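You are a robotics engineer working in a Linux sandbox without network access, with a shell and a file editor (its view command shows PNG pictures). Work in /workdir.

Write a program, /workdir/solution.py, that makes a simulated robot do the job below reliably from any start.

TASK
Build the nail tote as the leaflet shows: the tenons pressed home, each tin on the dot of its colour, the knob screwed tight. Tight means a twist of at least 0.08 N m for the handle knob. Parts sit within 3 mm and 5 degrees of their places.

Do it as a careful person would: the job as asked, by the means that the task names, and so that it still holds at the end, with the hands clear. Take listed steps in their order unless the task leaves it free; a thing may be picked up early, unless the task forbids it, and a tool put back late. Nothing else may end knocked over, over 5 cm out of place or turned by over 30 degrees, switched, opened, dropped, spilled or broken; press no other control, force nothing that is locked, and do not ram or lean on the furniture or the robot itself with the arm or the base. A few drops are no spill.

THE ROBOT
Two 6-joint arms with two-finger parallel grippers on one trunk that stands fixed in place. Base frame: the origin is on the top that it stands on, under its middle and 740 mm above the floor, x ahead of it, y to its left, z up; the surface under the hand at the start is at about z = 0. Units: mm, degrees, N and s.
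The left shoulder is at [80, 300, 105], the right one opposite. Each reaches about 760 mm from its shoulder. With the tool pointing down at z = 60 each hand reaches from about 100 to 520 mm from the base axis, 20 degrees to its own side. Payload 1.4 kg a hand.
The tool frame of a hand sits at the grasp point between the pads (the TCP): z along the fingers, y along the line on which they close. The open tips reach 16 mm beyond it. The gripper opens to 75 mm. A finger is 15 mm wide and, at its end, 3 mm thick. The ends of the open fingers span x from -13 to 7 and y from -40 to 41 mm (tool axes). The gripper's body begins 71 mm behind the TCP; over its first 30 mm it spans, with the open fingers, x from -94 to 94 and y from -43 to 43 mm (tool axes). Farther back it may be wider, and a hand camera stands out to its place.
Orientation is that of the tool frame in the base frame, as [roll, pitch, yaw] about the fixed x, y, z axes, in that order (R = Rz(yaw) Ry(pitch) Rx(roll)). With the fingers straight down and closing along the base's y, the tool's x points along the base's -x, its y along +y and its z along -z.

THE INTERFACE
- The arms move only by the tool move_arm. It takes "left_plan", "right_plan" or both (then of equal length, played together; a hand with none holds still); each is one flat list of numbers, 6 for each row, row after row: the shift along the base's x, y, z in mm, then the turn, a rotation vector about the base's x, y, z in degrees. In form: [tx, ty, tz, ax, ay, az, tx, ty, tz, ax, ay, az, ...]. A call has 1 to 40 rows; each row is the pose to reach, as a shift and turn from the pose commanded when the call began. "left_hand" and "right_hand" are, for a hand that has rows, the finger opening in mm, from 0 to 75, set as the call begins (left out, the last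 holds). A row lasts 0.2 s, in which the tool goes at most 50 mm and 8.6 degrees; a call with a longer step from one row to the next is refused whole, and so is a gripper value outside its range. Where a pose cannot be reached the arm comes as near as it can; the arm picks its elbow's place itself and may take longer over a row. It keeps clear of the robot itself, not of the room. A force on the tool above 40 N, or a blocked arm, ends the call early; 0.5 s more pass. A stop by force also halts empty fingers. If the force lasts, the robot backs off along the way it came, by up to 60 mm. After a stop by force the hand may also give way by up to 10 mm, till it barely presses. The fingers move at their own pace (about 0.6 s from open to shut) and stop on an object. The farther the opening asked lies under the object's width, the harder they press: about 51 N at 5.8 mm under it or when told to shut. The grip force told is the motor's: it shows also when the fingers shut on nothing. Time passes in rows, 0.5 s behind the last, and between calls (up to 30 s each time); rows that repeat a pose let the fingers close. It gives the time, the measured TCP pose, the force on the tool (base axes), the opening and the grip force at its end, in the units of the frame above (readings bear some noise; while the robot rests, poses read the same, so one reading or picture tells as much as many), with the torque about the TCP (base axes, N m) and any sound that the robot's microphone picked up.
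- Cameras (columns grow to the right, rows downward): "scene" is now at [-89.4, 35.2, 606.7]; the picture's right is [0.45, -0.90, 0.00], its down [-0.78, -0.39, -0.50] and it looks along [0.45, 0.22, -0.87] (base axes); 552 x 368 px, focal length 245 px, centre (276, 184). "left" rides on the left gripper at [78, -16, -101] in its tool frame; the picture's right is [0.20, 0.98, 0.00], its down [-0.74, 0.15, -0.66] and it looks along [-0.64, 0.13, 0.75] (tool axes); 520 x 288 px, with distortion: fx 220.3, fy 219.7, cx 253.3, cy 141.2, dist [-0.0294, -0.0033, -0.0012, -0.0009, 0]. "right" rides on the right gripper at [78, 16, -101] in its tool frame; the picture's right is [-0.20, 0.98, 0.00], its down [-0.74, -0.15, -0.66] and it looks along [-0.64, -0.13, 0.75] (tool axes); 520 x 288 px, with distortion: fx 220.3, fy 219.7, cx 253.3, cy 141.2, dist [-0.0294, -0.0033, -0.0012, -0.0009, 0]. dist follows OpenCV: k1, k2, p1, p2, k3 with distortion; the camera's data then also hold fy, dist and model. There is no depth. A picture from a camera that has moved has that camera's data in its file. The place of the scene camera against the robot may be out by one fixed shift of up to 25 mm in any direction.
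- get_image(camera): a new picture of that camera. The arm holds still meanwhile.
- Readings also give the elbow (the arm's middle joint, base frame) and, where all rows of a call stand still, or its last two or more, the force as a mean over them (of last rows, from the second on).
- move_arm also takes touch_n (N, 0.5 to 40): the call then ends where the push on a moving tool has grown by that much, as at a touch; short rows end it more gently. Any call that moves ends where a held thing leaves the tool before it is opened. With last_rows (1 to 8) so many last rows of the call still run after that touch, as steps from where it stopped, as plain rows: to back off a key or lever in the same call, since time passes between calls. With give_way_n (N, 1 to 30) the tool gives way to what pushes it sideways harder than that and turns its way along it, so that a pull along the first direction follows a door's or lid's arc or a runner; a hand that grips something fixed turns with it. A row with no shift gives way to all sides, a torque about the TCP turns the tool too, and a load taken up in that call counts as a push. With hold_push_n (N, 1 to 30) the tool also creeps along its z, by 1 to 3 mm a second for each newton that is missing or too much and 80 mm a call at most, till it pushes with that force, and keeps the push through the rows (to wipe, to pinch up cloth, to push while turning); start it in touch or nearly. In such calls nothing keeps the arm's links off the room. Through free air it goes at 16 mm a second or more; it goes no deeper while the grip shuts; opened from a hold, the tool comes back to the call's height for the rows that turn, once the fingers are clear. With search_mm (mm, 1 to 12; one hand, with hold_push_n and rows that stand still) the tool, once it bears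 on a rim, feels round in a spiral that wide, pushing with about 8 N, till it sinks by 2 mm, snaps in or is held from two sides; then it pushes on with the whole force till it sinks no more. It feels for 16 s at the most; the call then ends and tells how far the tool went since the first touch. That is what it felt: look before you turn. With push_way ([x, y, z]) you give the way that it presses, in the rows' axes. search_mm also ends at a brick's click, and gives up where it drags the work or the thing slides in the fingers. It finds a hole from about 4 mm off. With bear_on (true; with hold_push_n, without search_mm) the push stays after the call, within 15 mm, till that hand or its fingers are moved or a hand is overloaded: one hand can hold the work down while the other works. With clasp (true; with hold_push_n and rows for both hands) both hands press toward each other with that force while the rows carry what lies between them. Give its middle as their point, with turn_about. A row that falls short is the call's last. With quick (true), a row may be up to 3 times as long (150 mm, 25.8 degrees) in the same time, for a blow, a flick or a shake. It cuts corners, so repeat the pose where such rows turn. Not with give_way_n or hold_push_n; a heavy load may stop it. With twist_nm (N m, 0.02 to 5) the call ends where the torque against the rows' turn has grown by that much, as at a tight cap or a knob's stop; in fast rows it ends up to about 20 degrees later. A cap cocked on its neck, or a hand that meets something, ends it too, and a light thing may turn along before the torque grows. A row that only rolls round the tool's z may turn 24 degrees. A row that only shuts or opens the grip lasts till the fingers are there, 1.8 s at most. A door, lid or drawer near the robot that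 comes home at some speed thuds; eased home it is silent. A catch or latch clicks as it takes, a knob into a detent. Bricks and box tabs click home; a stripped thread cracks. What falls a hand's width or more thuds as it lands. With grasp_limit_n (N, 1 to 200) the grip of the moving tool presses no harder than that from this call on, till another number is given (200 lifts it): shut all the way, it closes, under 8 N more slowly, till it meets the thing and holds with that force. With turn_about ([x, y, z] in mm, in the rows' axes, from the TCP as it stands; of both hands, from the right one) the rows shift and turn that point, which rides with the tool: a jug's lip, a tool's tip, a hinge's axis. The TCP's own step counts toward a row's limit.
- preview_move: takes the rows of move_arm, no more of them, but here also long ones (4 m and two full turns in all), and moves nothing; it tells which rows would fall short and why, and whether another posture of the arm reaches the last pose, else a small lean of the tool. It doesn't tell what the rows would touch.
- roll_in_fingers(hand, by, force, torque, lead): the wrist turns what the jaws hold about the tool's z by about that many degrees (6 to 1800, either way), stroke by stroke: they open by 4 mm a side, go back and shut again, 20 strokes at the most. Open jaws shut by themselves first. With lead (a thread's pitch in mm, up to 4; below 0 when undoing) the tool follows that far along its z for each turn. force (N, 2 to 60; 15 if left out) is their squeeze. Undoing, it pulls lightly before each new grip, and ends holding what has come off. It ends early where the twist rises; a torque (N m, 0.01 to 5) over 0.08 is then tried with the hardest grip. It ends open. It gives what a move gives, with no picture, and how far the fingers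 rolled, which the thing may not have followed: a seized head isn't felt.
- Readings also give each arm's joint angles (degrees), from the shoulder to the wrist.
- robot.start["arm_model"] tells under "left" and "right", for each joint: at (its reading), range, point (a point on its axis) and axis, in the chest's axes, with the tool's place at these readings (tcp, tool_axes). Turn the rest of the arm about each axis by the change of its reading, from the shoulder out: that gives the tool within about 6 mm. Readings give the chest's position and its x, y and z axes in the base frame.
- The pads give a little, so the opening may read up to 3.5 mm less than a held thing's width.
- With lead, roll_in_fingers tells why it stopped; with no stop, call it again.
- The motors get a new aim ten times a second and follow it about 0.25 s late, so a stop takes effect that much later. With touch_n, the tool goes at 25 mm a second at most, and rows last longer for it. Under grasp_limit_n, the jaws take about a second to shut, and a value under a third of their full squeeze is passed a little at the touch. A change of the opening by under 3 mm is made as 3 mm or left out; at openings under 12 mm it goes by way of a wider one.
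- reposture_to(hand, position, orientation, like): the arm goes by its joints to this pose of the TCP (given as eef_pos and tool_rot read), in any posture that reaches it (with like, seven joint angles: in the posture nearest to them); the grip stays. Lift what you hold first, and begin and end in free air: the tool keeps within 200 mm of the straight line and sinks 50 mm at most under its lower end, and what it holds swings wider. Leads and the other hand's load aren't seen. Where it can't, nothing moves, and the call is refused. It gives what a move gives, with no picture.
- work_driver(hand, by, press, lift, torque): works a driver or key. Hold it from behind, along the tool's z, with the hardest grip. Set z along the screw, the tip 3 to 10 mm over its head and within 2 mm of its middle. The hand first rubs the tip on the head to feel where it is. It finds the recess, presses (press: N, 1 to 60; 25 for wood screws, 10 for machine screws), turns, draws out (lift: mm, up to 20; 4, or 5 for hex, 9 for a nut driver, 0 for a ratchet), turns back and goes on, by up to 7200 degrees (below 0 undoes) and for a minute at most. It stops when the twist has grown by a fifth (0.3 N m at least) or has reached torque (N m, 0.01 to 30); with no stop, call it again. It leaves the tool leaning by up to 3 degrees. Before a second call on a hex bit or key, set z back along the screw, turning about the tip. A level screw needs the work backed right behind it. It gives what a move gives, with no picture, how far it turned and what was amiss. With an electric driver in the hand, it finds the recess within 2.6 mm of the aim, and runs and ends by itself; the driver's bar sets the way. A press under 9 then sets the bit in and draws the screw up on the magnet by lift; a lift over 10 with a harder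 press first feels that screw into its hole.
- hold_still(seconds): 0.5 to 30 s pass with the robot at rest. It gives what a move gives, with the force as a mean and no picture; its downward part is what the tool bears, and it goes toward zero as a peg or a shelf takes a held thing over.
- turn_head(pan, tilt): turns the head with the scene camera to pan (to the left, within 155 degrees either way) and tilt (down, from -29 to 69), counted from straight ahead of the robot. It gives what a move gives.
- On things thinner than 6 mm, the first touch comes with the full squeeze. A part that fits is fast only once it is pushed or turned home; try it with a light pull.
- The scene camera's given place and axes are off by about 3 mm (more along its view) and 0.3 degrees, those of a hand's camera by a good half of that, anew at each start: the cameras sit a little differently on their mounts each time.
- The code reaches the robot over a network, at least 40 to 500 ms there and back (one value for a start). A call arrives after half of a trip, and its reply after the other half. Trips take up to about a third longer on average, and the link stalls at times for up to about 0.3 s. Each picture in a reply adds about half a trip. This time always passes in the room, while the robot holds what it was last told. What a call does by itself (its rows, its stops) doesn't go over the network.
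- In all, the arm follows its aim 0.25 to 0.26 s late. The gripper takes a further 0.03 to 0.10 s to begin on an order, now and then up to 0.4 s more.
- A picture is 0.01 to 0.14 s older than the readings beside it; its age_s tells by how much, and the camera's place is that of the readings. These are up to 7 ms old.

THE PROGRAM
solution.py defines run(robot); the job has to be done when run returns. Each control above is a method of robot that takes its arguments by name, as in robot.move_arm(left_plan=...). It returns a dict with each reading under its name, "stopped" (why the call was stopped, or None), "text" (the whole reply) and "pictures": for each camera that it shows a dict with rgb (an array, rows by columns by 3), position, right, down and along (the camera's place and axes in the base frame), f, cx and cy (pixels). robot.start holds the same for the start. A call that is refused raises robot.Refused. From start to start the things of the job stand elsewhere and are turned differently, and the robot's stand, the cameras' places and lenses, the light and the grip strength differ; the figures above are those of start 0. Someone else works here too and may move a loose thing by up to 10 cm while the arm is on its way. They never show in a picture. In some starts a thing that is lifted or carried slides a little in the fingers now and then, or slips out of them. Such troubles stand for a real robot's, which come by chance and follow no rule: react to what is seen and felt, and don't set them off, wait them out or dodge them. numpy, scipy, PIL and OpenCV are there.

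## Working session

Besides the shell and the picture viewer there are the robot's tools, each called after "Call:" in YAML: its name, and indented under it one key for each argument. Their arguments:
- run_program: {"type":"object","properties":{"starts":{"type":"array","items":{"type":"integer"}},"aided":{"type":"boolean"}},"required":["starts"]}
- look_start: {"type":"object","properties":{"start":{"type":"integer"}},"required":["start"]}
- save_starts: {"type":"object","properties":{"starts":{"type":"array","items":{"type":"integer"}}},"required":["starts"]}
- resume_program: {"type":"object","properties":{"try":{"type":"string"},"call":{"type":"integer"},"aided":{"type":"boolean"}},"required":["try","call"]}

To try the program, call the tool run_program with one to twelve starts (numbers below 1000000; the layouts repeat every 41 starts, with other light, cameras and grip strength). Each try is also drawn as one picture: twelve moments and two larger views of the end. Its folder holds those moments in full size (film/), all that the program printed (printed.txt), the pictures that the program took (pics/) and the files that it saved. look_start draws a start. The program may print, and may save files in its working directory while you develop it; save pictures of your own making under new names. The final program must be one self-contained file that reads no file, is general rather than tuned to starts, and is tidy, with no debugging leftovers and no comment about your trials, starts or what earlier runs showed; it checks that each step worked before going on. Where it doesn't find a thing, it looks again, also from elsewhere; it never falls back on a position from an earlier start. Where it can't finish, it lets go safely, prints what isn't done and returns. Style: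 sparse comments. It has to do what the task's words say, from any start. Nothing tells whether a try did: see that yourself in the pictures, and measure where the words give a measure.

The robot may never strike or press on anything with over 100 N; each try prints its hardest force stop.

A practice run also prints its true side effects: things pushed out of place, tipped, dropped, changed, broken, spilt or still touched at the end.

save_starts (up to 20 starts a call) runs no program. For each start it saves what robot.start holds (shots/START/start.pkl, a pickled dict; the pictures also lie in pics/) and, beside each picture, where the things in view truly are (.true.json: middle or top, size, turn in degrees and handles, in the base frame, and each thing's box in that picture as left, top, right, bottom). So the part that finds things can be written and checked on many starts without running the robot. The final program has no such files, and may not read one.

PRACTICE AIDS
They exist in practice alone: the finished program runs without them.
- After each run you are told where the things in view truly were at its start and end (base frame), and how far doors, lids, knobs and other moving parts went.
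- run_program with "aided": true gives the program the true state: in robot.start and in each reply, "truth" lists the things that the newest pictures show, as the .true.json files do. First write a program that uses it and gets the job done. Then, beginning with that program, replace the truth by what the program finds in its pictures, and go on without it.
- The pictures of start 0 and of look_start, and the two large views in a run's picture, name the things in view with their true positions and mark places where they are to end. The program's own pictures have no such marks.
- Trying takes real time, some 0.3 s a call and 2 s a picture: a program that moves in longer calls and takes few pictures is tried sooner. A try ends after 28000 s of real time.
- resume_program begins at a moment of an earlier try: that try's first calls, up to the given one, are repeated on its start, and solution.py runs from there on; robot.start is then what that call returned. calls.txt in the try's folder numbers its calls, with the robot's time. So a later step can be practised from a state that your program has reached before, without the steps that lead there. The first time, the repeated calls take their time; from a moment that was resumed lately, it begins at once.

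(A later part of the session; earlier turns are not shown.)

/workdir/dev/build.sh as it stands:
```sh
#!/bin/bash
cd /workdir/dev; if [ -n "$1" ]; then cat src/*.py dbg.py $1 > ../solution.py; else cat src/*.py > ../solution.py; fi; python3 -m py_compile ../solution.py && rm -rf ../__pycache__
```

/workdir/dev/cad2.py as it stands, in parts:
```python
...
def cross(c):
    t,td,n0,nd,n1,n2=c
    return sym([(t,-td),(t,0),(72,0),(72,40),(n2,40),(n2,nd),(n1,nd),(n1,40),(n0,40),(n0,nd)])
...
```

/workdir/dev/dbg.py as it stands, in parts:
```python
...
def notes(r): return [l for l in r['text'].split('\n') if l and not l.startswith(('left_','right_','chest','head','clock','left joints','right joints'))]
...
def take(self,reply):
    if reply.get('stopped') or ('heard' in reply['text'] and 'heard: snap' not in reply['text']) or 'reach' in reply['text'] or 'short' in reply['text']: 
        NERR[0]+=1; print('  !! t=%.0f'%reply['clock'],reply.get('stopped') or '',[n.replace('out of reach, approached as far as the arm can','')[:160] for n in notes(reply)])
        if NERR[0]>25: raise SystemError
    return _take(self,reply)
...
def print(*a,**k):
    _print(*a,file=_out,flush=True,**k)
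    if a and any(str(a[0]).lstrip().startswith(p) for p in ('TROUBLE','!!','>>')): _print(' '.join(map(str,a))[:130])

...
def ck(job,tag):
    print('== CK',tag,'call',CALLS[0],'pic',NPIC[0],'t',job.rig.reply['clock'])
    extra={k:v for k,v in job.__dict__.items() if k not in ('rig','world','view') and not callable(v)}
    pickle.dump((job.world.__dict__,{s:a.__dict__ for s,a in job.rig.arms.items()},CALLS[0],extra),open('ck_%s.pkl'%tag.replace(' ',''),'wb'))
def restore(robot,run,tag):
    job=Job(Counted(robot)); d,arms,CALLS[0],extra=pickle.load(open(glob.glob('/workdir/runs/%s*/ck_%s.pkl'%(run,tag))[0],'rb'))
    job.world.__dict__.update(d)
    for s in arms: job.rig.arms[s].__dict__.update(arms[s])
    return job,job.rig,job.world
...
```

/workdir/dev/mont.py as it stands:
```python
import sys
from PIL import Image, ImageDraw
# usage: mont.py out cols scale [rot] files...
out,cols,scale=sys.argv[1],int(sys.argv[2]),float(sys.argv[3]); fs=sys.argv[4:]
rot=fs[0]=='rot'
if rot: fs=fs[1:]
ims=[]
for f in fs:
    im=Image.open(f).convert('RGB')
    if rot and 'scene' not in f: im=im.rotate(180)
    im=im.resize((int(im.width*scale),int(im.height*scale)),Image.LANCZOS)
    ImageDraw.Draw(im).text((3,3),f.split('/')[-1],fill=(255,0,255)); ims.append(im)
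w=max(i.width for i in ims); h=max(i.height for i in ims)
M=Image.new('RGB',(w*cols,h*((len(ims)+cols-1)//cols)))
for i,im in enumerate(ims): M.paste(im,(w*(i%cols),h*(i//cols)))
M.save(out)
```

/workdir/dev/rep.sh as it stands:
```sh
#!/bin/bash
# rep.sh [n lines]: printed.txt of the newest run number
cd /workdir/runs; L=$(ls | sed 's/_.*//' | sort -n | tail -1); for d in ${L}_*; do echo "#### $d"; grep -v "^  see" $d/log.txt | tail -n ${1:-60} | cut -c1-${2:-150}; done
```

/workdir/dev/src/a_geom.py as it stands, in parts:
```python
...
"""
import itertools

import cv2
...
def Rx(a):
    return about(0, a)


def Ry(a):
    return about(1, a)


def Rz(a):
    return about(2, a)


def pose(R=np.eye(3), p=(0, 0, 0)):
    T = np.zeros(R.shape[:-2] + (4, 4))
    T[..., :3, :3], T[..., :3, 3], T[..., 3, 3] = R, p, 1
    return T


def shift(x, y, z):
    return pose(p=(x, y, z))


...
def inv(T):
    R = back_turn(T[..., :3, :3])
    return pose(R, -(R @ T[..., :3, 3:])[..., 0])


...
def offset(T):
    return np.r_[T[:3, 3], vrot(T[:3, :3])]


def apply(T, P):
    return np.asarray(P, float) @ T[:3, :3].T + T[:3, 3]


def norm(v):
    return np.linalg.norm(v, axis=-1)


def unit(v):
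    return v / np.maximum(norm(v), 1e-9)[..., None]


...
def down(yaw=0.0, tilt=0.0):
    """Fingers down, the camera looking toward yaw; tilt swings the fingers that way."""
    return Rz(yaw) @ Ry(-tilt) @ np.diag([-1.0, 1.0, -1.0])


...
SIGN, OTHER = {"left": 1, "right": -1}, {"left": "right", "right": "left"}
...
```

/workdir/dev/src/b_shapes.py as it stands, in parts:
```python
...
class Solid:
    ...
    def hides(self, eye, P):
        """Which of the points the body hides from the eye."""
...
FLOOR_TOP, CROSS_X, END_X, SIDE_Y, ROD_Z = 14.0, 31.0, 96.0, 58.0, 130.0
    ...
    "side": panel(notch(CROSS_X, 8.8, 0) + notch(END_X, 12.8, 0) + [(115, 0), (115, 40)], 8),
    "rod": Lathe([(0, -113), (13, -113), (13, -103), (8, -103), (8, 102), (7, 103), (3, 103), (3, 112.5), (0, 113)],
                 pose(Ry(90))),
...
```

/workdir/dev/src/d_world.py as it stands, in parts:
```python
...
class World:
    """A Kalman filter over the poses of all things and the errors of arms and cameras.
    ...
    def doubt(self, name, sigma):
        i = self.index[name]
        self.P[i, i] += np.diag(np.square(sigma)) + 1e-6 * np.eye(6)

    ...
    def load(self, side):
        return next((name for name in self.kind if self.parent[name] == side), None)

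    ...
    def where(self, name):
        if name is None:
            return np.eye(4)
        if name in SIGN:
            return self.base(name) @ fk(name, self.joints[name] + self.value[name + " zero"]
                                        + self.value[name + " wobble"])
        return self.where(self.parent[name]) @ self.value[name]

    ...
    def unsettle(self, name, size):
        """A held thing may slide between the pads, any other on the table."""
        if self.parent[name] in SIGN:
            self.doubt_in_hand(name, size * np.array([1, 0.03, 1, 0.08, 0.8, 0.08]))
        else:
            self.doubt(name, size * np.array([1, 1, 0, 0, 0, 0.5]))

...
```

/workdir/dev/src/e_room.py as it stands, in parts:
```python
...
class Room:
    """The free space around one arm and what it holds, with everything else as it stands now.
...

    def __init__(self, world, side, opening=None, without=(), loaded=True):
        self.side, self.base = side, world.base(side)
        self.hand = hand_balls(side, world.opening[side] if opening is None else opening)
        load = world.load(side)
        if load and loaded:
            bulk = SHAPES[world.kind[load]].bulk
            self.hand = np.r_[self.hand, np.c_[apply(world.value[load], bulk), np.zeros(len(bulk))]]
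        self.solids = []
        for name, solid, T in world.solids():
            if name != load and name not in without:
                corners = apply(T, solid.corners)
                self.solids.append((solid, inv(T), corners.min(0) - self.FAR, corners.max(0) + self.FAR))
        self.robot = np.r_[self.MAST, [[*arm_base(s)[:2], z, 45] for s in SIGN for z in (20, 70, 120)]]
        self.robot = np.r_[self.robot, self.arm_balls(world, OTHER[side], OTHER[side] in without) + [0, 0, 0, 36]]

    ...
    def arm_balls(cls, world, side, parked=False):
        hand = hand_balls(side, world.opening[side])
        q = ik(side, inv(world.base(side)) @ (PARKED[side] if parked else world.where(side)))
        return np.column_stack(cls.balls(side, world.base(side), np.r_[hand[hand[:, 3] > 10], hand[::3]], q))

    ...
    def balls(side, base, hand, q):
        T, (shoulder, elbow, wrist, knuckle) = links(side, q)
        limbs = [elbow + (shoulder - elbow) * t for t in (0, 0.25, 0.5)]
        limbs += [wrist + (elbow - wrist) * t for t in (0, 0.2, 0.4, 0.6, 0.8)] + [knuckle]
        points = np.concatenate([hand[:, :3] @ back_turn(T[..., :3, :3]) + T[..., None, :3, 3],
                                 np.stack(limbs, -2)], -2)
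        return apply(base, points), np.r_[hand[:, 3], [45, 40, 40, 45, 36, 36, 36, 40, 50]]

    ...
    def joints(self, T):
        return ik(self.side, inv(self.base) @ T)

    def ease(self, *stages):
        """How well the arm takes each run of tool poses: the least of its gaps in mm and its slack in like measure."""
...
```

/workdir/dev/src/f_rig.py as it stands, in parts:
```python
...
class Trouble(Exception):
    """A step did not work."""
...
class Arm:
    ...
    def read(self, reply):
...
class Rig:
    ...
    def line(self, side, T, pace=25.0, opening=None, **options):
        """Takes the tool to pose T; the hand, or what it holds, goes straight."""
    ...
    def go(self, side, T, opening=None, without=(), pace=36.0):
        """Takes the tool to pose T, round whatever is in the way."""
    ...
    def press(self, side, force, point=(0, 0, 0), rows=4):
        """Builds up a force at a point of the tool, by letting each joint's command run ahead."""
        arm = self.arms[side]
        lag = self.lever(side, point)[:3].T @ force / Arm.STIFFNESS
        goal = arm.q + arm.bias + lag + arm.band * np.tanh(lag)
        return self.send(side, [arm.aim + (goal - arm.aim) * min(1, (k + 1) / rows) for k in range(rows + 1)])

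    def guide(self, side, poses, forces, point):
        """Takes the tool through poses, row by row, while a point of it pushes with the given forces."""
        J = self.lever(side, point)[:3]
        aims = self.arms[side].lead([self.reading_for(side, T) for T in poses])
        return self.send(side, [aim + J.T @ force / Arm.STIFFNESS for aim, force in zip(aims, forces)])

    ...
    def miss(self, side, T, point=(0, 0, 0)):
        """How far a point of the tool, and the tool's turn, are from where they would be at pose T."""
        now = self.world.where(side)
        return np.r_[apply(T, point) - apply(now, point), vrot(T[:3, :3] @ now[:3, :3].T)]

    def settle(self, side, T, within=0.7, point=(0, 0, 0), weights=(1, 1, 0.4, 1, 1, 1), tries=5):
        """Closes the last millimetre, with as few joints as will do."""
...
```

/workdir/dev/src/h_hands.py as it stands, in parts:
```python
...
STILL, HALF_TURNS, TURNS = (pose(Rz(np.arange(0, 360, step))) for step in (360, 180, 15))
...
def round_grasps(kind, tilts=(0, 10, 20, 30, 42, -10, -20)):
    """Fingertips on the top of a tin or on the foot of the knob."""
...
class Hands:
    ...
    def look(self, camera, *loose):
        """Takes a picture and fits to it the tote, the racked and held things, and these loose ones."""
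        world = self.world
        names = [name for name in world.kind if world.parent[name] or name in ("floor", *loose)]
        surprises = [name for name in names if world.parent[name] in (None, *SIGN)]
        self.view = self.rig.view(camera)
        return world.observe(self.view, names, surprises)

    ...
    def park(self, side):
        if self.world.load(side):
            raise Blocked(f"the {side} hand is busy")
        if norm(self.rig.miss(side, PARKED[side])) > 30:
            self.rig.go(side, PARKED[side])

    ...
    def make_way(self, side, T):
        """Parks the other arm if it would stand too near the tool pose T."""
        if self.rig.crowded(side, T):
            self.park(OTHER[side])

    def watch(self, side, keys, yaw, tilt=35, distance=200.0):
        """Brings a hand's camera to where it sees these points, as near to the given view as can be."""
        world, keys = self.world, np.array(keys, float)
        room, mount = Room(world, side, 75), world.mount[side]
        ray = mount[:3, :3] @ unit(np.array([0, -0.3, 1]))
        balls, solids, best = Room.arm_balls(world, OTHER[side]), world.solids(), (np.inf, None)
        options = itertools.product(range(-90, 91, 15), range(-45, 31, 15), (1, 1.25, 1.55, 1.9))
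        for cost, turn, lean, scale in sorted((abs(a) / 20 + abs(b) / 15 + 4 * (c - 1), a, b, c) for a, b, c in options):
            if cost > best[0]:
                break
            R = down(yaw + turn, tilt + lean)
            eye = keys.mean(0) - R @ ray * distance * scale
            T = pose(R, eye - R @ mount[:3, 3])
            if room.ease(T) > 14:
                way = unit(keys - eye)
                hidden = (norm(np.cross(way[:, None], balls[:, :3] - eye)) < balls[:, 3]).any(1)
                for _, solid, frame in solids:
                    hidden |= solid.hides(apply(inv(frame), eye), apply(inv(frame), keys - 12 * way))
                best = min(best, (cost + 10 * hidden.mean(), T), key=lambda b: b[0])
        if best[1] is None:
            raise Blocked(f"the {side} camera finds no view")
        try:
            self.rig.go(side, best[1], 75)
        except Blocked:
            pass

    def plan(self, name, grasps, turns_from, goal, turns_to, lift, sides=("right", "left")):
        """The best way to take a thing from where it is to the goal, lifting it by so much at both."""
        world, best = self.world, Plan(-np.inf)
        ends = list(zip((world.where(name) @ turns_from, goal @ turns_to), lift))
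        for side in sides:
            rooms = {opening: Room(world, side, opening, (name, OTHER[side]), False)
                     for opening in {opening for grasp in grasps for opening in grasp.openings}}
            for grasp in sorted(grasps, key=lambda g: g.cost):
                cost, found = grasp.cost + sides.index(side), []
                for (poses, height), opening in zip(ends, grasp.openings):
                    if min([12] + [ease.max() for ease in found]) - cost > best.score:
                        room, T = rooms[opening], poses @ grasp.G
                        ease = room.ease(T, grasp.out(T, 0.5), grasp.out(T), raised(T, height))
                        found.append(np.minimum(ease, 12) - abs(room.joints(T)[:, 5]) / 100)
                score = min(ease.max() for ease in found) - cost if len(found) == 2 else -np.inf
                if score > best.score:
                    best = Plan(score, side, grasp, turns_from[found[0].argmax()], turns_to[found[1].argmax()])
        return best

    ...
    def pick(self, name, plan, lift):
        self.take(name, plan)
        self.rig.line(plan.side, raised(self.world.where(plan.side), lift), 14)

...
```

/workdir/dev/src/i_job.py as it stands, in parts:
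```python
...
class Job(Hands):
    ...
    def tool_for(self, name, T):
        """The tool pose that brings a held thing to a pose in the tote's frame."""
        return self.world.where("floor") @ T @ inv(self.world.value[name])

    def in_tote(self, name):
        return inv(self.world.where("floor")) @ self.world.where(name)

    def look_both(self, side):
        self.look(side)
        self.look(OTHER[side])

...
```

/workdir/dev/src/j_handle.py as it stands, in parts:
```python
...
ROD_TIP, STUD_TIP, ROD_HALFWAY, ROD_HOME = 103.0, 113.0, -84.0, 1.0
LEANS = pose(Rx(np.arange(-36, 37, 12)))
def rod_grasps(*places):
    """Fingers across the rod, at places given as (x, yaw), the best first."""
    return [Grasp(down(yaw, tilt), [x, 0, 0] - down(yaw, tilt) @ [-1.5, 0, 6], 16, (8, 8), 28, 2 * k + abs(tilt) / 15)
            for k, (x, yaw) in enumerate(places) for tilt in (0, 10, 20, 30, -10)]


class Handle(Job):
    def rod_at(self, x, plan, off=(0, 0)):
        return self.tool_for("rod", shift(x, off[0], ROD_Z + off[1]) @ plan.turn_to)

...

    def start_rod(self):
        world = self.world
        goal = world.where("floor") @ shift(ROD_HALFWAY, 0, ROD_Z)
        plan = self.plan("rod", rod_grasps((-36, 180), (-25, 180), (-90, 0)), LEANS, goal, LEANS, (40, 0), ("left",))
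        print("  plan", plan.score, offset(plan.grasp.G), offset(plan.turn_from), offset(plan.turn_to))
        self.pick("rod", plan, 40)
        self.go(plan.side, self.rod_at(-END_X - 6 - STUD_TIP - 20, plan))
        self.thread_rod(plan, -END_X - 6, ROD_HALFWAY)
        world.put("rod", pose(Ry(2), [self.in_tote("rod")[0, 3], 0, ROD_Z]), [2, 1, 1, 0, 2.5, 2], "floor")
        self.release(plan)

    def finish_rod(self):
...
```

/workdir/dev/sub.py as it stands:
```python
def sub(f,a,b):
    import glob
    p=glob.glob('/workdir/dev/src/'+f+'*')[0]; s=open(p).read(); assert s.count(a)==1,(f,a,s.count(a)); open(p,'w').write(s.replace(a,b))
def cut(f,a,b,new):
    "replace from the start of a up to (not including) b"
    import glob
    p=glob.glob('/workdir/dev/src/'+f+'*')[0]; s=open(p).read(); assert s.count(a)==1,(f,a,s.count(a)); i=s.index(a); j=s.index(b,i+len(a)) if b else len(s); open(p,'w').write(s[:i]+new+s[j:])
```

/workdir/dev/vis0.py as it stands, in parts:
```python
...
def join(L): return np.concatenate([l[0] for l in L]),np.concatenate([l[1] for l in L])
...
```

```bash
cd /workdir/dev; python3 - <<'E'
from sub import *
sub('e_','[45, 40, 40, 45, 36, 36, 36, 40, 50]','[45, 40, 40, 48, 40, 40, 40, 45, 65]')
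sub('e_','without=(), loaded=True):','without=(), loaded=True, berth=28):')
sub('e_','+ [0, 0, 0, 36]]','+ [0, 0, 0, berth]]')
cut('h_','    def watch(self','    def plan(self','''    def viewpoint(self, side, keys, yaw, tilt, distance, berth):
        world = self.world
        room, mount = Room(world, side, 75, berth=berth), world.mount[side]
        ray = mount[:3, :3] @ unit(np.array([0, -0.3, 1]))
        balls, solids, best = Room.arm_balls(world, OTHER[side]), world.solids(), (np.inf, None)
        options = itertools.product(range(-90, 91, 15), range(-45, 31, 15), (1, 1.25, 1.55, 1.9))
        for cost, turn, lean, scale in sorted((abs(a) / 20 + abs(b) / 15 + 4 * (c - 1), a, b, c) for a, b, c in options):
            if cost > best[0]:
                break
            R = down(yaw + turn, tilt + lean)
            eye = keys.mean(0) - R @ ray * distance * scale
            T = pose(R, eye - R @ mount[:3, 3])
            if room.ease(T) > 14:
                way = unit(keys - eye)
                hidden = (norm(np.cross(way[:, None], balls[:, :3] - eye)) < balls[:, 3]).any(1)
                for _, solid, frame in solids:
                    hidden |= solid.hides(apply(inv(frame), eye), apply(inv(frame), keys - 12 * way))
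                best = min(best, (cost + 10 * hidden.mean(), T), key=lambda b: b[0])
        return best[1]

    def watch(self, side, keys, yaw, tilt=35, distance=200.0):
        """Brings a hand's camera to where it sees these points, as near to the given view as can be."""
        for berth in (28, 50, 80):
            T = self.viewpoint(side, np.array(keys, float), yaw, tilt, distance, berth)
            if T is not None:
                with contextlib.suppress(Blocked):
                    return self.rig.go(side, T, 75)

''')
sub('a_','import itertools\n','import contextlib\nimport itertools\n')
sub('b_','(7, 103), (3, 103), (3, 112.5), (0, 113)]','(7, 103), (3.6, 103), (3.6, 111), (0, 113)]')
cut('j_','    def rod_at','    def start_rod','''    def rod_at(self, plan, tip, roll=0.0):
        """The tool pose that holds the rod level with the end of its shaft at this point of the tote."""
        return self.tool_for("rod", pose(Rx(roll), tip) @ shift(-ROD_TIP, 0, 0) @ plan.turn_to)

    def rod_tip(self):
        return apply(self.in_tote("rod"), [ROD_TIP, 0, 0])

    def feed_rod(self, plan, x, pace=8):
        self.rig.line(plan.side, self.rod_at(plan, [x, 0, ROD_Z]), pace)
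        self.world.doubt("floor", [2, 0.7, 0, 0, 0, 0.3])
        self.world.unsettle("rod", 0.7)
        self.look_both(plan.side)
        return self.rod_tip()[0]

    def wriggle_rod(self, plan, face):
        """Leans the rod's end lightly on the rim of the hole, and circles and rolls it until it slips in."""
        rig, side, aim = self.rig, plan.side, np.array([face + 4, 0, ROD_Z])
        tip, push = apply(self.world.value["rod"], [ROD_TIP, 0, 0]), 1.5 * self.world.where("floor")[:3, 0]
        rig.settle(side, self.rod_at(plan, aim - [7, 0, 0]), 0.8, tip, (1, 0.25, 1, 0.4, 0.4, 0.4), 3)
        log = [self.rod_tip() - [face, 0, ROD_Z]]
        shares = (0.25, 0.5, 0.75, 1)
        rig.guide(side, [self.rod_at(plan, aim - [7 * (1 - t), 0, 0]) for t in shares], np.outer(shares, push), tip)
        for turns in np.arange(1, 31).reshape(3, 10) / 10:
            log.append(self.rod_tip() - [face, 0, ROD_Z])
            if self.rod_tip()[0] > face + 5.5:
                break
            poses = [self.rod_at(plan, aim + Rx(360 * t)[1] * 1.7 * t, 9 * np.sin(2 * np.pi * t)) for t in turns]
            rig.guide(side, poses, [push] * 10, tip)
        print("  wriggle", *log, self.rod_tip() - [face, 0, ROD_Z])

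    def thread_rod(self, plan, face, stop):
        """Feeds the held rod through the hole that opens at x = face, until its middle is at stop."""
        side = plan.side
        self.feed_rod(plan, self.rod_tip()[0])
        self.make_way(side, self.rod_at(plan, [face - 20, 0, ROD_Z]))
        self.feed_rod(plan, face - 20)
        self.watch(OTHER[side], apply(self.world.where("floor"), [[face - k, 0, ROD_Z] for k in (15, 30, 60)]),
                   30 * SIGN[side], 40, 170)
        self.look_both(side)
        for attempt in range(9):
            for depth in (-14, -4)[attempt % 3 > 0:]:
                self.feed_rod(plan, face + depth)
            self.wriggle_rod(plan, face)
            if self.rod_tip()[0] > face + 3.5 and self.feed_rod(plan, face + 13, 4) > face + 8:
                break
        else:
            raise Trouble("the rod does not go through its hole")
        self.make_way(side, self.rod_at(plan, [stop + ROD_TIP, 0, ROD_Z]))
        self.rig.line(side, self.rod_at(plan, [stop + ROD_TIP, 0, ROD_Z]), 10)
        print("  rod", offset(self.in_tote("rod")))

''')
sub('j_','self.rod_at(-END_X - 6 - STUD_TIP - 20, plan)','self.rod_at(plan, [-END_X - 36, 0, ROD_Z])')
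E
cat > ex14.py <<'E'
@guarded
def run(robot):
    global Job
    Job=Handle
    job,rig,w=restore(robot,'019_start9','rod')
    job.start_rod(); ck(job,'rod2')
    job.finish_rod(); job.park('left'); job.park('right'); job.look('scene'); print(offset(job.in_tote('rod')));  ck(job,'knob')
E
./build.sh ex14.py
```

```text
(no output)
```

Call:
resume_program:
  try: "019_start9"
  call: 527

```text
start 9: the program ran to its end; ended at 870 s after 88 calls; force stops 0; side effects: none; picture: runs/033_start9/film.png
truly, at the start (base frame, mm): tote floor middle [255.0, 212.0, 7.0], turned 176.0 degrees; long divider middle [435.0, 140.0, 24.0], turned -90.0 degrees; tote side middle [475.0, 140.0, 24.0], turned -90.0 degrees; tote side middle [515.0, 140.0, 24.0], turned -90.0 degrees; red nail tin middle [322.0, 13.0, 29.0], turned -73.0 degrees; yellow nail tin middle [212.0, 55.0, 29.0], turned -165.0 degrees; blue nail tin middle [121.0, 58.0, 29.0], turned -111.0 degrees; white nail tin middle [490.0, -157.0, 29.0], turned 117.0 degrees; black nail tin middle [374.0, -199.0, 29.0], turned -70.0 degrees; orange nail tin middle [363.0, -95.0, 29.0], turned -61.0 degrees; handle rod middle [459.0, 390.0, 22.0], turned 0.0 degrees; cross divider middle [310.0, 347.0, 30.0], turned -90.0 degrees; cross divider middle [310.0, 389.0, 30.0], turned -90.0 degrees; tote end middle [310.0, 431.0, 87.0], turned -90.0 degrees; tote end middle [310.0, 473.0, 87.0], turned -90.0 degrees; handle knob middle [412.0, 13.0, 11.0], turned 34.0 degrees
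truly, at the end (base frame, mm): tote floor middle [258.0, 92.0, 7.0], turned -88.0 degrees; long divider middle [258.0, 92.0, 34.0], turned -88.0 degrees; tote side middle [316.0, 93.0, 34.0], turned -88.0 degrees; tote side middle [201.0, 90.0, 34.0], turned -88.0 degrees; red nail tin middle [227.0, 152.0, 43.0], turned 19.0 degrees; yellow nail tin middle [228.0, 92.0, 43.0], turned -102.0 degrees; blue nail tin middle [232.0, 29.0, 43.0], turned -94.0 degrees; white nail tin middle [286.0, 154.0, 43.0], turned 148.0 degrees; black nail tin middle [286.0, 89.0, 43.0], turned -39.0 degrees; orange nail tin middle [290.0, 30.0, 43.0], turned -29.0 degrees; handle rod middle [258.0, 92.0, 143.0], turned 2.0 degrees; cross divider middle [257.0, 123.0, 28.0], turned -88.0 degrees; cross divider middle [259.0, 61.0, 28.0], turned -88.0 degrees; tote end middle [261.0, -4.0, 85.0], turned -88.0 degrees; tote end middle [256.0, 188.0, 85.0], turned -88.0 degrees; handle knob middle [412.0, 13.0, 11.0], turned 34.0 degrees
```

```bash
cd /workdir/dev; ./rep.sh 50 200 | head -30
```

```text
#### 033_start9
  plan 10.946379771823947 [-34.5  -0.    6.  180.   -0.    0. ] [ 0.  0.  0. 12.  0.  0.] [ 0.  0.  0. 12.  0.  0.]
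  pick rod left [  2.5  -0.3 -19.5] [ 0.5 -0.8 -3.2] [0.3 1.7 3.3]
  grip left 0 14.8 56.4
  wriggle [-2.1 -0.2 -0.7] [ 5.3 -0.7  1.1] [ 7.3 -0.9  1.1] [ 7.3 -0.9  1.1]
  rod [-88.4  -0.8 129.9  11.9   1.   -0.3]
  grip left 32 31.7 0.1
== CK rod2 call 573 pic 14 t 817.2
  plan 11.648112875026916 [ 28.5   0.    6.    0.  180.    0. ] [ 0.  0.  0. 36.  0.  0.] [ 0.  0.  0. 36.  0.  0.]
  pick rod left [  6.8   1.2 -18.8] [1.  1.  0.5] [1.  1.  0.5]
  grip left 0 14.6 56.3
  wriggle [-2.8 -0.3 -0.6] [ 7.6 -0.1  1.3] [ 7.6 -0.1  1.3]
  rod [  2.2  -0.8 130.5  36.    0.4   0.1]
  grip left 32 31.6 0.1
[  1.5   0.  129.6  -0.   -0.    0. ]
== CK knob call 615 pic 29 t 870.0
```

```bash
cd /workdir/dev
cat > /tmp/p1.py <<'E'
import sys; sys.path.insert(0,'/workdir/dev')
from lib import *
d,arms,_,_=pickle.load(open('/workdir/runs/033_start9/ck_knob.pkl','rb'))
job=Handle.__new__(Handle); w=job.world=World(); w.__dict__.update(d)
g=round_grasps('knob',(0,))[0]; print(g.G)
for x,y in ((225,45),(270,45),(225,100),(270,100),(250,40),(250,15)):
    F=pose(Rz(-90),[x,y,14]); w.value['floor']=F
    goal=F@pose(Ry(90),[104,0,130])
    room=Room(w,'right',36,('knob','left','rod'),False)
    print(x,y)
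    for dx in (0,25):
        T=F@pose(Ry(90),[104+dx,0,130])@TURNS@g.G; q=room.joints(T); e=room.ease(T); o=np.argsort(q[:,5])
        print('  ',' '.join('%d:%d'%(q[k,5],e[k]) for k in o if abs(q[k,5])<125))
    print(q[o][[5,8,12,16,19]], T[o][12][:3,0])
E
python3 /tmp/p1.py
```

```text
[[-1.   0.   0.  -1.5]
 [ 0.   1.   0.   0. ]
 [ 0.   0.  -1.  19. ]
 [ 0.   0.   0.   1. ]]
225 45
   -119:-20 -104:-20 -89:-16 -74:-11 -59:-4 -44:-3 -29:7 -14:16 0:19 15:19 30:19 45:19 60:19 75:19 90:19 105:14 120:-11
   -119:-27 -104:-26 -89:-22 -74:-15 -59:-8 -44:-1 -29:1 -14:12 0:18 15:22 30:26 45:26 60:25 75:25 90:25 105:13 120:-11
[[  18.36  -14.9   182.72  -77.73   18.26 -104.22]
 [  17.76  -34.97  176.9   -51.84   17.66  -59.22]
 [  14.11  -25.87  167.94  -51.95   14.01    0.76]
 [  11.72   -6.94  164.16  -67.08   11.62   60.73]
 [  11.52    6.65  165.87  -82.38   11.42  105.73]] [-0. -0. -1.]
270 45
   -119:-7 -104:5 -89:7 -74:11 -59:17 -44:19 -29:19 -14:19 0:19 15:19 30:19 45:19 60:19 75:19 90:19 105:19 120:-11
   -119:-8 -104:0 -89:2 -74:6 -59:13 -44:20 -29:27 -14:26 0:24 15:22 30:21 45:20 60:19 75:19 90:19 105:19 120:-11
[[  13.86   -0.53  173.83  -83.18   13.76 -104.25]
 [  13.52  -15.37  169.66  -64.18   13.41  -59.25]
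 [  11.28  -11.3   160.05  -58.61   11.18    0.73]
 [   9.7     3.31  154.73  -67.87    9.6    60.7 ]
 [   9.56   13.72  155.79  -79.34    9.46  105.7 ]] [-0. -0. -1.]
225 100
   -119:-8 -104:0 -89:1 -74:5 -59:11 -44:18 -29:19 -14:19 0:19 15:19 30:19 45:19 60:19 75:19 90:19 105:19 120:-11
   -119:-10 -104:-10 -89:-7 -74:-2 -59:0 -44:8 -29:16 -14:23 0:28 15:28 30:28 45:29 60:30 75:30 90:30 105:16 120:-11
[[  37.12   -5.26  177.5   -82.2    37.02 -104.17]
 [  36.14  -22.44  172.92  -60.43   36.04  -59.17]
 [  29.79  -18.45  164.38  -55.88   29.69    0.82]
 [  25.28   -2.6   160.5   -67.83   25.18   60.81]
 [  24.89    9.48  161.99  -81.4    24.78  105.81]] [-0. -0. -1.]
270 100
   -119:-6 -104:13 -89:19 -74:19 -59:19 -44:19 -29:19 -14:19 0:19 15:19 30:19 45:19 60:19 75:19 90:19 105:19 120:-11
   -119:-6 -104:12 -89:15 -74:19 -59:24 -44:28 -29:28 -14:28 0:29 15:29 30:30 45:31 60:32 75:32 90:33 105:26 120:-11
[[  29.34    3.65  169.38  -82.97   29.24 -104.18]
 [  28.7    -9.23  165.76  -66.48   28.6   -59.18]
 [  24.41   -6.84  156.68  -59.78   24.31    0.8 ]
 [  21.23    6.21  151.45  -67.59   21.13   60.79]
 [  20.95   15.83  152.42  -78.17   20.85  105.79]] [-0. -0. -1.]
250 40
   -119:-10 -104:-7 -89:-5 -74:0 -59:5 -44:12 -29:19 -14:19 0:19 15:19 30:19 45:19 60:19 75:19 90:19 105:19 120:-11
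   -119:-12 -104:-12 -89:-9 -74:-4 -59:0 -44:9 -29:16 -14:23 0:23 15:21 30:20 45:19 60:18 75:18 90:18 105:18 120:-11
[[  13.83   -5.99  178.19  -82.08   13.72 -104.25]
 [  13.44  -23.35  173.37  -59.91   13.34  -59.25]
 [  10.99  -17.51  163.93  -56.27   10.89    0.72]
 [   9.31   -1.13  159.19  -67.9     9.21   60.7 ]
 [   9.17   10.56  160.51  -80.9     9.06  105.69]] [-0. -0. -1.]
250 15
   -119:-12 -104:-12 -89:-9 -74:-4 -59:0 -44:9 -29:16 -14:19 0:19 15:19 30:19 45:19 60:18 75:18 90:18 105:18 120:-11
   -119:-14 -104:-15 -89:-12 -74:-6 -59:-1 -44:4 -29:3 -14:2 0:2 15:1 30:1 45:0 60:0 75:0 90:0 105:0 120:-10
[[   4.82   -7.46  179.    -81.21    4.72 -104.47]
 [   4.69  -25.21  173.99  -58.44    4.59  -59.48]
 [   3.83  -18.66  164.45  -55.38    3.72    0.44]
 [   3.24   -1.87  159.73  -67.36    3.14   60.37]
 [   3.19    9.99  161.1   -80.58    3.09  105.36]] [-0. -0. -1.]
```

```bash
cd /workdir/dev; python3 - <<'E'
from sub import *
s=open('src/j_handle.py').read().rstrip('\n')+'''

    def knob_at(self, gap, roll):
        """The right tool's pose with the knob's flat face this far from the rod's shoulder."""
        R = Ry(-90) @ Rz(roll + 180)
        middle = pose(R, [self.rod_tip()[0] + gap, 0, ROD_Z - 0.3])
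        face = self.world.value["knob"][:3, 3] if self.world.parent["knob"] == "right" else self.knob_face
        return self.world.where("floor") @ middle @ shift(*-face)

    def hold_rod(self):
        """The left hand keeps the rod from turning, and its head against the end."""
        world = self.world
        plan = self.plan("rod", rod_grasps((-62, 0), (-48, 180)), LEANS[2:5], world.where("rod"), STILL, (0, 0), ("left",))
        print("  plan", plan.score, offset(plan.grasp.G), offset(plan.turn_from), offset(plan.turn_to))
        self.take("rod", plan)
        self.rig.press("left", 2.5 * world.where("floor")[:3, 0])
        return plan


'''
open('src/j_handle.py','w').write(s)
E
cat > ex14.py <<'E'
@guarded
def run(robot):
    global Job
    Job=Handle
    job,rig,w=restore(robot,'033_start9','knob')
    plan=job.plan('knob',round_grasps('knob',(0,)),TURNS,w.where('knob'),TURNS,(60,60),('right',)); print(plan.score)
    job.pick('knob',plan,60); job.look('right')
    job.go('right',job.knob_at(35,-15)); print(rig.arms['right'].q); job.look('right')
    job.hold_rod(); job.look_both('left')
    for gap in (22,13):
        rig.line('right',job.knob_at(gap,-15),6); job.look_both('right')
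        rig.settle('right',job.knob_at(gap,-15),.7,w.value['knob'][:3,3],(1,.25,1,.4,.05,.4),4); print(rig.miss('right',job.knob_at(gap,-15)))
    job.look_both('right'); ck(job,'stud')
E
./build.sh ex14.py
```

```text
(no output)
```

Call:
resume_program:
  try: "033_start9"
  call: 615

```text
start 9: the program ran to its end; ended at 920 s after 38 calls; force stops 0; side effects: nt rod is still touched; nt knob is still touched; picture: runs/034_start9/film.png
truly, at the start (base frame, mm): tote floor middle [255.0, 212.0, 7.0], turned 176.0 degrees; long divider middle [435.0, 140.0, 24.0], turned -90.0 degrees; tote side middle [475.0, 140.0, 24.0], turned -90.0 degrees; tote side middle [515.0, 140.0, 24.0], turned -90.0 degrees; red nail tin middle [322.0, 13.0, 29.0], turned -73.0 degrees; yellow nail tin middle [212.0, 55.0, 29.0], turned -165.0 degrees; blue nail tin middle [121.0, 58.0, 29.0], turned -111.0 degrees; white nail tin middle [490.0, -157.0, 29.0], turned 117.0 degrees; black nail tin middle [374.0, -199.0, 29.0], turned -70.0 degrees; orange nail tin middle [363.0, -95.0, 29.0], turned -61.0 degrees; handle rod middle [459.0, 390.0, 22.0], turned 0.0 degrees; cross divider middle [310.0, 347.0, 30.0], turned -90.0 degrees; cross divider middle [310.0, 389.0, 30.0], turned -90.0 degrees; tote end middle [310.0, 431.0, 87.0], turned -90.0 degrees; tote end middle [310.0, 473.0, 87.0], turned -90.0 degrees; handle knob middle [412.0, 13.0, 11.0], turned 34.0 degrees
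truly, at the end (base frame, mm): tote floor middle [258.0, 92.0, 7.0], turned -88.0 degrees; long divider middle [258.0, 91.0, 34.0], turned -88.0 degrees; tote side middle [316.0, 93.0, 34.0], turned -88.0 degrees; tote side middle [201.0, 90.0, 34.0], turned -88.0 degrees; red nail tin middle [227.0, 152.0, 43.0], turned 19.0 degrees; yellow nail tin middle [228.0, 92.0, 43.0], turned -102.0 degrees; blue nail tin middle [232.0, 29.0, 43.0], turned -94.0 degrees; white nail tin middle [286.0, 154.0, 43.0], turned 148.0 degrees; black nail tin middle [286.0, 89.0, 43.0], turned -39.0 degrees; orange nail tin middle [290.0, 30.0, 43.0], turned -29.0 degrees; handle rod middle [259.0, 92.0, 144.0], turned 2.0 degrees; cross divider middle [257.0, 123.0, 28.0], turned -88.0 degrees; cross divider middle [259.0, 61.0, 28.0], turned -88.0 degrees; tote end middle [261.0, -4.0, 85.0], turned -88.0 degrees; tote end middle [256.0, 188.0, 85.0], turned -88.0 degrees; handle knob middle [263.0, -35.0, 143.0], turned -179.0 degrees
```

```bash
cd /workdir/dev; cut -c1-170 ../runs/034*/log.txt; cd ../runs/034*; python3 ../../dev/mont.py /tmp/a.png 2 0.75 $(ls o0*.jpg | tail -4)
```

```text
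10.878798484001473
  see 1 r floor 0.30 side1 0.75 cross2 0.67 end1 0.57 orange 0.33 knob 0.64
  shows knob 18 0.88
  see 2 r floor 0.31 side1 0.73 cross2 0.58 end1 0.52 orange 0.26 knob 0.64
  pick knob right [ -1.4  -1.5 -18.5] [-0.1 -0.9  0.6] [-0.1 -0.9  0.6]
  grip right 0 26.4 55.6
  see 3 r floor 0.32 side1 0.78 cross2 0.71 end1 0.57 black 0.40 orange 0.36 knob 0.86
[ 20.  -15.3 163.2 -59.9  18.6 -11.8]
  see 4 r end1 0.78 rod 0.27 knob 0.31
  plan 10.815675946104081 [-64.5   0.    5.6   0.  170.    0. ] [ 0.  0.  0. 12.  0.  0.] [0. 0. 0. 0. 0. 0.]
  see 5 l floor 0.41 long 0.49 side1 0.61 side2 0.47 cross1 0.54 cross2 0.55 end1 0.64 end2 0.38 rod 0.58 black 0.41 orange 0.69 red 0.50 yellow 0.50 blue 0.62
  see 6 l floor 0.36 long 0.42 side1 0.58 side2 0.49 cross1 0.53 cross2 0.48 end1 0.65 end2 0.37 rod 0.53 black 0.37 orange 0.51 red 0.41 yellow 0.49 blue 0.57
  pick rod left [  2.   -1.9 -20.5] [-0.3 -0.1  0.1] [-0.3 -0.1  0.1]
  grip left 0 14.7 55.6
  see 7 l floor 0.39 long 0.32 side1 0.62 side2 0.50 cross1 0.53 cross2 0.58 end1 0.56 end2 0.40 rod 0.57 red 0.41 yellow 0.47 blue 0.53
  see 8 r end1 0.94
  see 9 r end1 0.94
  see 10 l floor 0.38 long 0.37 side1 0.59 side2 0.49 cross1 0.53 cross2 0.56 end1 0.57 end2 0.39 rod 0.58 red 0.41 yellow 0.46 blue 0.51
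[ 0.8 -2.   0.4  0.3 -5.9  0.3]
  see 11 r end1 0.87
  see 12 l floor 0.37 long 0.38 side1 0.59 side2 0.51 cross1 0.55 cross2 0.57 end1 0.59 end2 0.40 rod 0.57 red 0.44 yellow 0.46 blue 0.53
[-0.  -0.1  0.  -0.3 -3.4  0.4]
  see 13 r end1 0.90
  see 14 l floor 0.39 long 0.38 side1 0.60 side2 0.50 cross1 0.56 cross2 0.58 end1 0.58 end2 0.39 rod 0.56 red 0.43 yellow 0.48 blue 0.53
== CK stud call 653 pic 14 t 919.3
```

View /tmp/a.png

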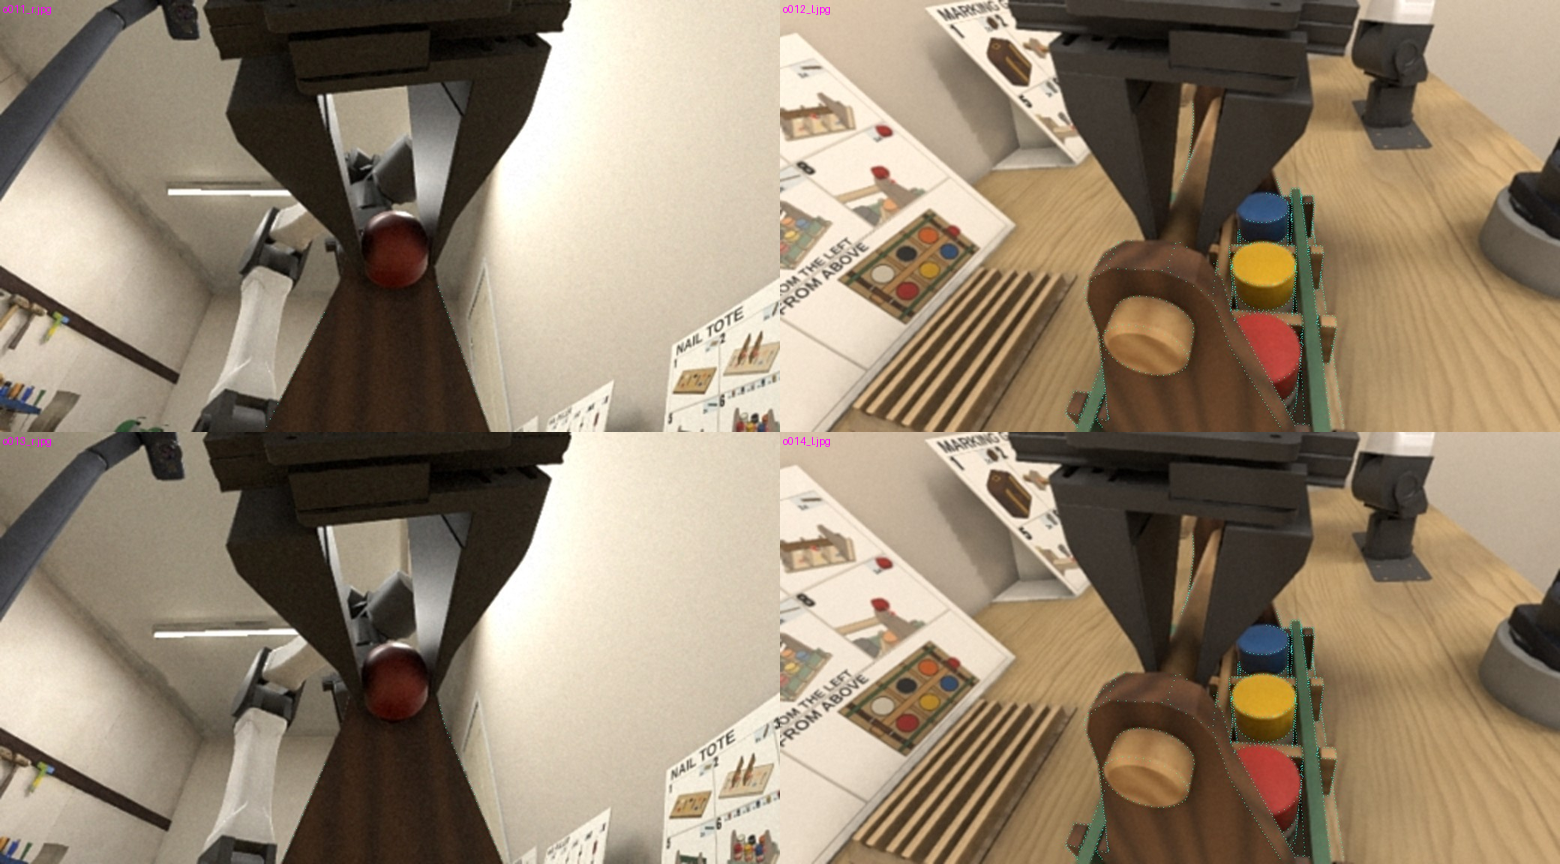

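```bash
cd /workdir/dev
cat > ex14.py <<'E'
@guarded
def run(robot):
    global Job
    Job=Handle
    job,rig,w=restore(robot,'034_start9','stud')
    print(offset(w.value['knob']))
    face=w.value['knob'][:3,3]; axis=w.where('floor')[:3,0]
    st=lambda t: print(t,job.in_tote('knob')[:3,3]-[0,0,130],job.rod_tip()[0],rig.arms['right'].q[5],rig.arms['right'].aim[5],rig.arms['right'].force,rig.reply['right_ft_torque'],notes(rig.reply))
    st('hover')
    rig.guide('right',[job.knob_at(g,-15) for g in (12,11,10,9,9)],[-f*axis for f in (0,0,1,2,2)],face); st('touch')
    for a in (-15,25,65):
        rig.guide('right',[job.knob_at(9,a+k) for k in range(5,41,5)],[-2*axis]*8,face); st('turn')
    rig.guide('right',[job.knob_at(g,105) for g in (10,11,12,13,14,15,16)],[0*axis]*7,face); st('pull')
    job.look_both('right')
E
./build.sh ex14.py
```

```text
(no output)
```

Call:
resume_program:
  try: "034_start9"
  call: 653

```text
start 9: the program ran to its end; ended at 930 s after 7 calls; force stops 0; side effects: nt rod is still touched; nt knob is still touched; picture: runs/035_start9/film.png
truly, at the start (base frame, mm): tote floor middle [255.0, 212.0, 7.0], turned 176.0 degrees; long divider middle [435.0, 140.0, 24.0], turned -90.0 degrees; tote side middle [475.0, 140.0, 24.0], turned -90.0 degrees; tote side middle [515.0, 140.0, 24.0], turned -90.0 degrees; red nail tin middle [322.0, 13.0, 29.0], turned -73.0 degrees; yellow nail tin middle [212.0, 55.0, 29.0], turned -165.0 degrees; blue nail tin middle [121.0, 58.0, 29.0], turned -111.0 degrees; white nail tin middle [490.0, -157.0, 29.0], turned 117.0 degrees; black nail tin middle [374.0, -199.0, 29.0], turned -70.0 degrees; orange nail tin middle [363.0, -95.0, 29.0], turned -61.0 degrees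; handle rod middle [459.0, 390.0, 22.0], turned 0.0 degrees; cross divider middle [310.0, 347.0, 30.0], turned -90.0 degrees; cross divider middle [310.0, 389.0, 30.0], turned -90.0 degrees; tote end middle [310.0, 431.0, 87.0], turned -90.0 degrees; tote end middle [310.0, 473.0, 87.0], turned -90.0 degrees; handle knob middle [412.0, 13.0, 11.0], turned 34.0 degrees
truly, at the end (base frame, mm): tote floor middle [259.0, 85.0, 7.0], turned -88.0 degrees; long divider middle [259.0, 85.0, 34.0], turned -88.0 degrees; tote side middle [317.0, 87.0, 34.0], turned -88.0 degrees; tote side middle [201.0, 84.0, 34.0], turned -88.0 degrees; red nail tin middle [228.0, 146.0, 43.0], turned 19.0 degrees; yellow nail tin middle [229.0, 86.0, 43.0], turned -102.0 degrees; blue nail tin middle [232.0, 23.0, 43.0], turned -94.0 degrees; white nail tin middle [286.0, 148.0, 43.0], turned 148.0 degrees; black nail tin middle [287.0, 83.0, 43.0], turned -39.0 degrees; orange nail tin middle [290.0, 23.0, 43.0], turned -29.0 degrees; handle rod middle [260.0, 85.0, 144.0], turned 1.0 degrees; cross divider middle [258.0, 116.0, 28.0], turned -88.0 degrees; cross divider middle [260.0, 54.0, 28.0], turned -88.0 degrees; tote end middle [262.0, -11.0, 85.0], turned -88.0 degrees; tote end middle [256.0, 181.0, 85.0], turned -88.0 degrees; handle knob middle [263.0, -34.0, 145.0], turned 179.0 degrees
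```

```bash
cd /workdir/dev; ./rep.sh 30 220
```

```text
#### 035_start9
[ -2.3  -0.1  18.   -0.  179.7   0.1]
hover [116.6   0.3  -0.8] 103.85813310952048 -7.9683956722205345 -8.822945531669689 [ 0.5 -0.3  1.4] [0.02, 0.0, 0.0] ['taken']
touch [111.6   0.2   0.3] 103.62389727877952 -12.709359762539776 -13.329963287843478 [-1.7 -1.6 -1.6] [0.01, 0.04, 0.04] []
turn [109.9   0.9   0.3] 104.1992265177927 27.020129179055406 28.732097724701486 [-2.9  0.4  0.8] [-0.08, -0.02, -0.04] []
turn [110.   1.   0.] 104.62925518278129 66.21149240711028 68.99147829177548 [-2.1  2.4  0.6] [0.09, -0.05, 0.0] []
turn [110.5   0.    0.1] 105.16006758450678 106.80496069484214 108.98355532870903 [1.1 6.4 2.3] [0.02, -0.02, 0.05] []
pull [115.8   1.    0.9] 110.06473337961266 107.93878482705048 108.99209601933526 [ 1.8  8.3 -1.5] [-0.03, -0.03, 0.0] []
```

```bash
cd /workdir/dev; python3 - <<'E'
s=open('ex14.py').read()
i=s.index("    rig.guide('right',[job.knob_at(g,105)")
s=s[:i]+'''    ck(job,'engaged')
    for k in range(3):
        r=robot.roll_in_fingers(hand='right',by=1080,force=15,torque=0.12,lead=1); rig.arms['right'].command=None; rig.take(r); st('roll'); print(r['clock'],r['right_gripper_width'])
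        job.look_both('right')
        if 'twist' in r['text'] or 'tight' in r['text']: break
'''
open('ex14.py','w').write(s)
E
./build.sh ex14.py
```

```text
(no output)
```

Call:
resume_program:
  try: "034_start9"
  call: 653

```text
start 9: the program ran to its end; ended at 1146 s after 13 calls; force stops 0; side effects: nt rod is still touched; picture: runs/036_start9/film.png
truly, at the start (base frame, mm): tote floor middle [255.0, 212.0, 7.0], turned 176.0 degrees; long divider middle [435.0, 140.0, 24.0], turned -90.0 degrees; tote side middle [475.0, 140.0, 24.0], turned -90.0 degrees; tote side middle [515.0, 140.0, 24.0], turned -90.0 degrees; red nail tin middle [322.0, 13.0, 29.0], turned -73.0 degrees; yellow nail tin middle [212.0, 55.0, 29.0], turned -165.0 degrees; blue nail tin middle [121.0, 58.0, 29.0], turned -111.0 degrees; white nail tin middle [490.0, -157.0, 29.0], turned 117.0 degrees; black nail tin middle [374.0, -199.0, 29.0], turned -70.0 degrees; orange nail tin middle [363.0, -95.0, 29.0], turned -61.0 degrees; handle rod middle [459.0, 390.0, 22.0], turned 0.0 degrees; cross divider middle [310.0, 347.0, 30.0], turned -90.0 degrees; cross divider middle [310.0, 389.0, 30.0], turned -90.0 degrees; tote end middle [310.0, 431.0, 87.0], turned -90.0 degrees; tote end middle [310.0, 473.0, 87.0], turned -90.0 degrees; handle knob middle [412.0, 13.0, 11.0], turned 34.0 degrees
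truly, at the end (base frame, mm): tote floor middle [259.0, 89.0, 7.0], turned -88.0 degrees; long divider middle [258.0, 89.0, 34.0], turned -88.0 degrees; tote side middle [317.0, 91.0, 34.0], turned -88.0 degrees; tote side middle [201.0, 87.0, 34.0], turned -88.0 degrees; red nail tin middle [227.0, 149.0, 43.0], turned 19.0 degrees; yellow nail tin middle [228.0, 89.0, 43.0], turned -102.0 degrees; blue nail tin middle [232.0, 27.0, 43.0], turned -94.0 degrees; white nail tin middle [286.0, 151.0, 43.0], turned 148.0 degrees; black nail tin middle [286.0, 86.0, 43.0], turned -39.0 degrees; orange nail tin middle [290.0, 27.0, 43.0], turned -29.0 degrees; handle rod middle [259.0, 89.0, 145.0], turned 1.0 degrees; cross divider middle [258.0, 120.0, 28.0], turned -88.0 degrees; cross divider middle [259.0, 58.0, 28.0], turned -88.0 degrees; tote end middle [261.0, -7.0, 85.0], turned -88.0 degrees; tote end middle [256.0, 185.0, 85.0], turned -88.0 degrees; handle knob middle [262.0, -28.0, 145.0], turned -178.0 degrees
```

```bash
cd /workdir/dev; ./rep.sh 30 420
```

```text
#### 036_start9
[ -2.3  -0.1  18.   -0.  179.7   0.1]
hover [116.6   0.3  -0.8] 103.85813310952048 -7.9683956722205345 -8.822945531669689 [ 0.5 -0.3  1.4] [0.03, 0.01, 0.04] ['taken']
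touch [111.8   0.3   0.1] 103.84099263522457 -12.703388647584827 -13.329963287843478 [-1.3 -1.6 -0.6] [0.01, 0.07, 0.03] []
turn [109.8   1.2   0.3] 104.40367838129987 26.433366901958212 28.732224016006302 [-2.9  1.   1.2] [-0.02, 0.01, -0.02] []
turn [109.9   0.8  -0.5] 104.5255165393231 67.42978165352886 68.99339579065557 [-3.   1.8  0.9] [-0.11, -0.01, -0.16] []
turn [110.7  -0.1  -0. ] 105.42281135346855 107.36144081964757 108.98062335286076 [-0.8  5.3  1.3] [0.01, 0.02, -0.07] []
== CK engaged call 657 pic 0 t 927.6
roll [116.    2.7   2. ] 105.72749853721992 103.71994599984045 103.71994599984045 [-0.9  0.   1.8] [0.0, -0.03, 0.03] ['fingers rolled: 170.0', 'strokes: 3']
992.8 75.0
roll [116.3  -1.8   2.6] 105.05023192603771 94.78237482741858 94.78237482741858 [ 0.5 -0.2  1.1] [-0.03, 0.04, 0.01] ['fingers rolled: 469.0', 'strokes: 6']
1071.8 74.8
roll [118.1   3.6   1.9] 105.87568044721672 93.8690595968522 93.8690595968522 [-1.  -0.6  1.1] [0.01, 0.0, 0.05] ['fingers rolled: 361.0', 'strokes: 7']
1144.8 62.7
```

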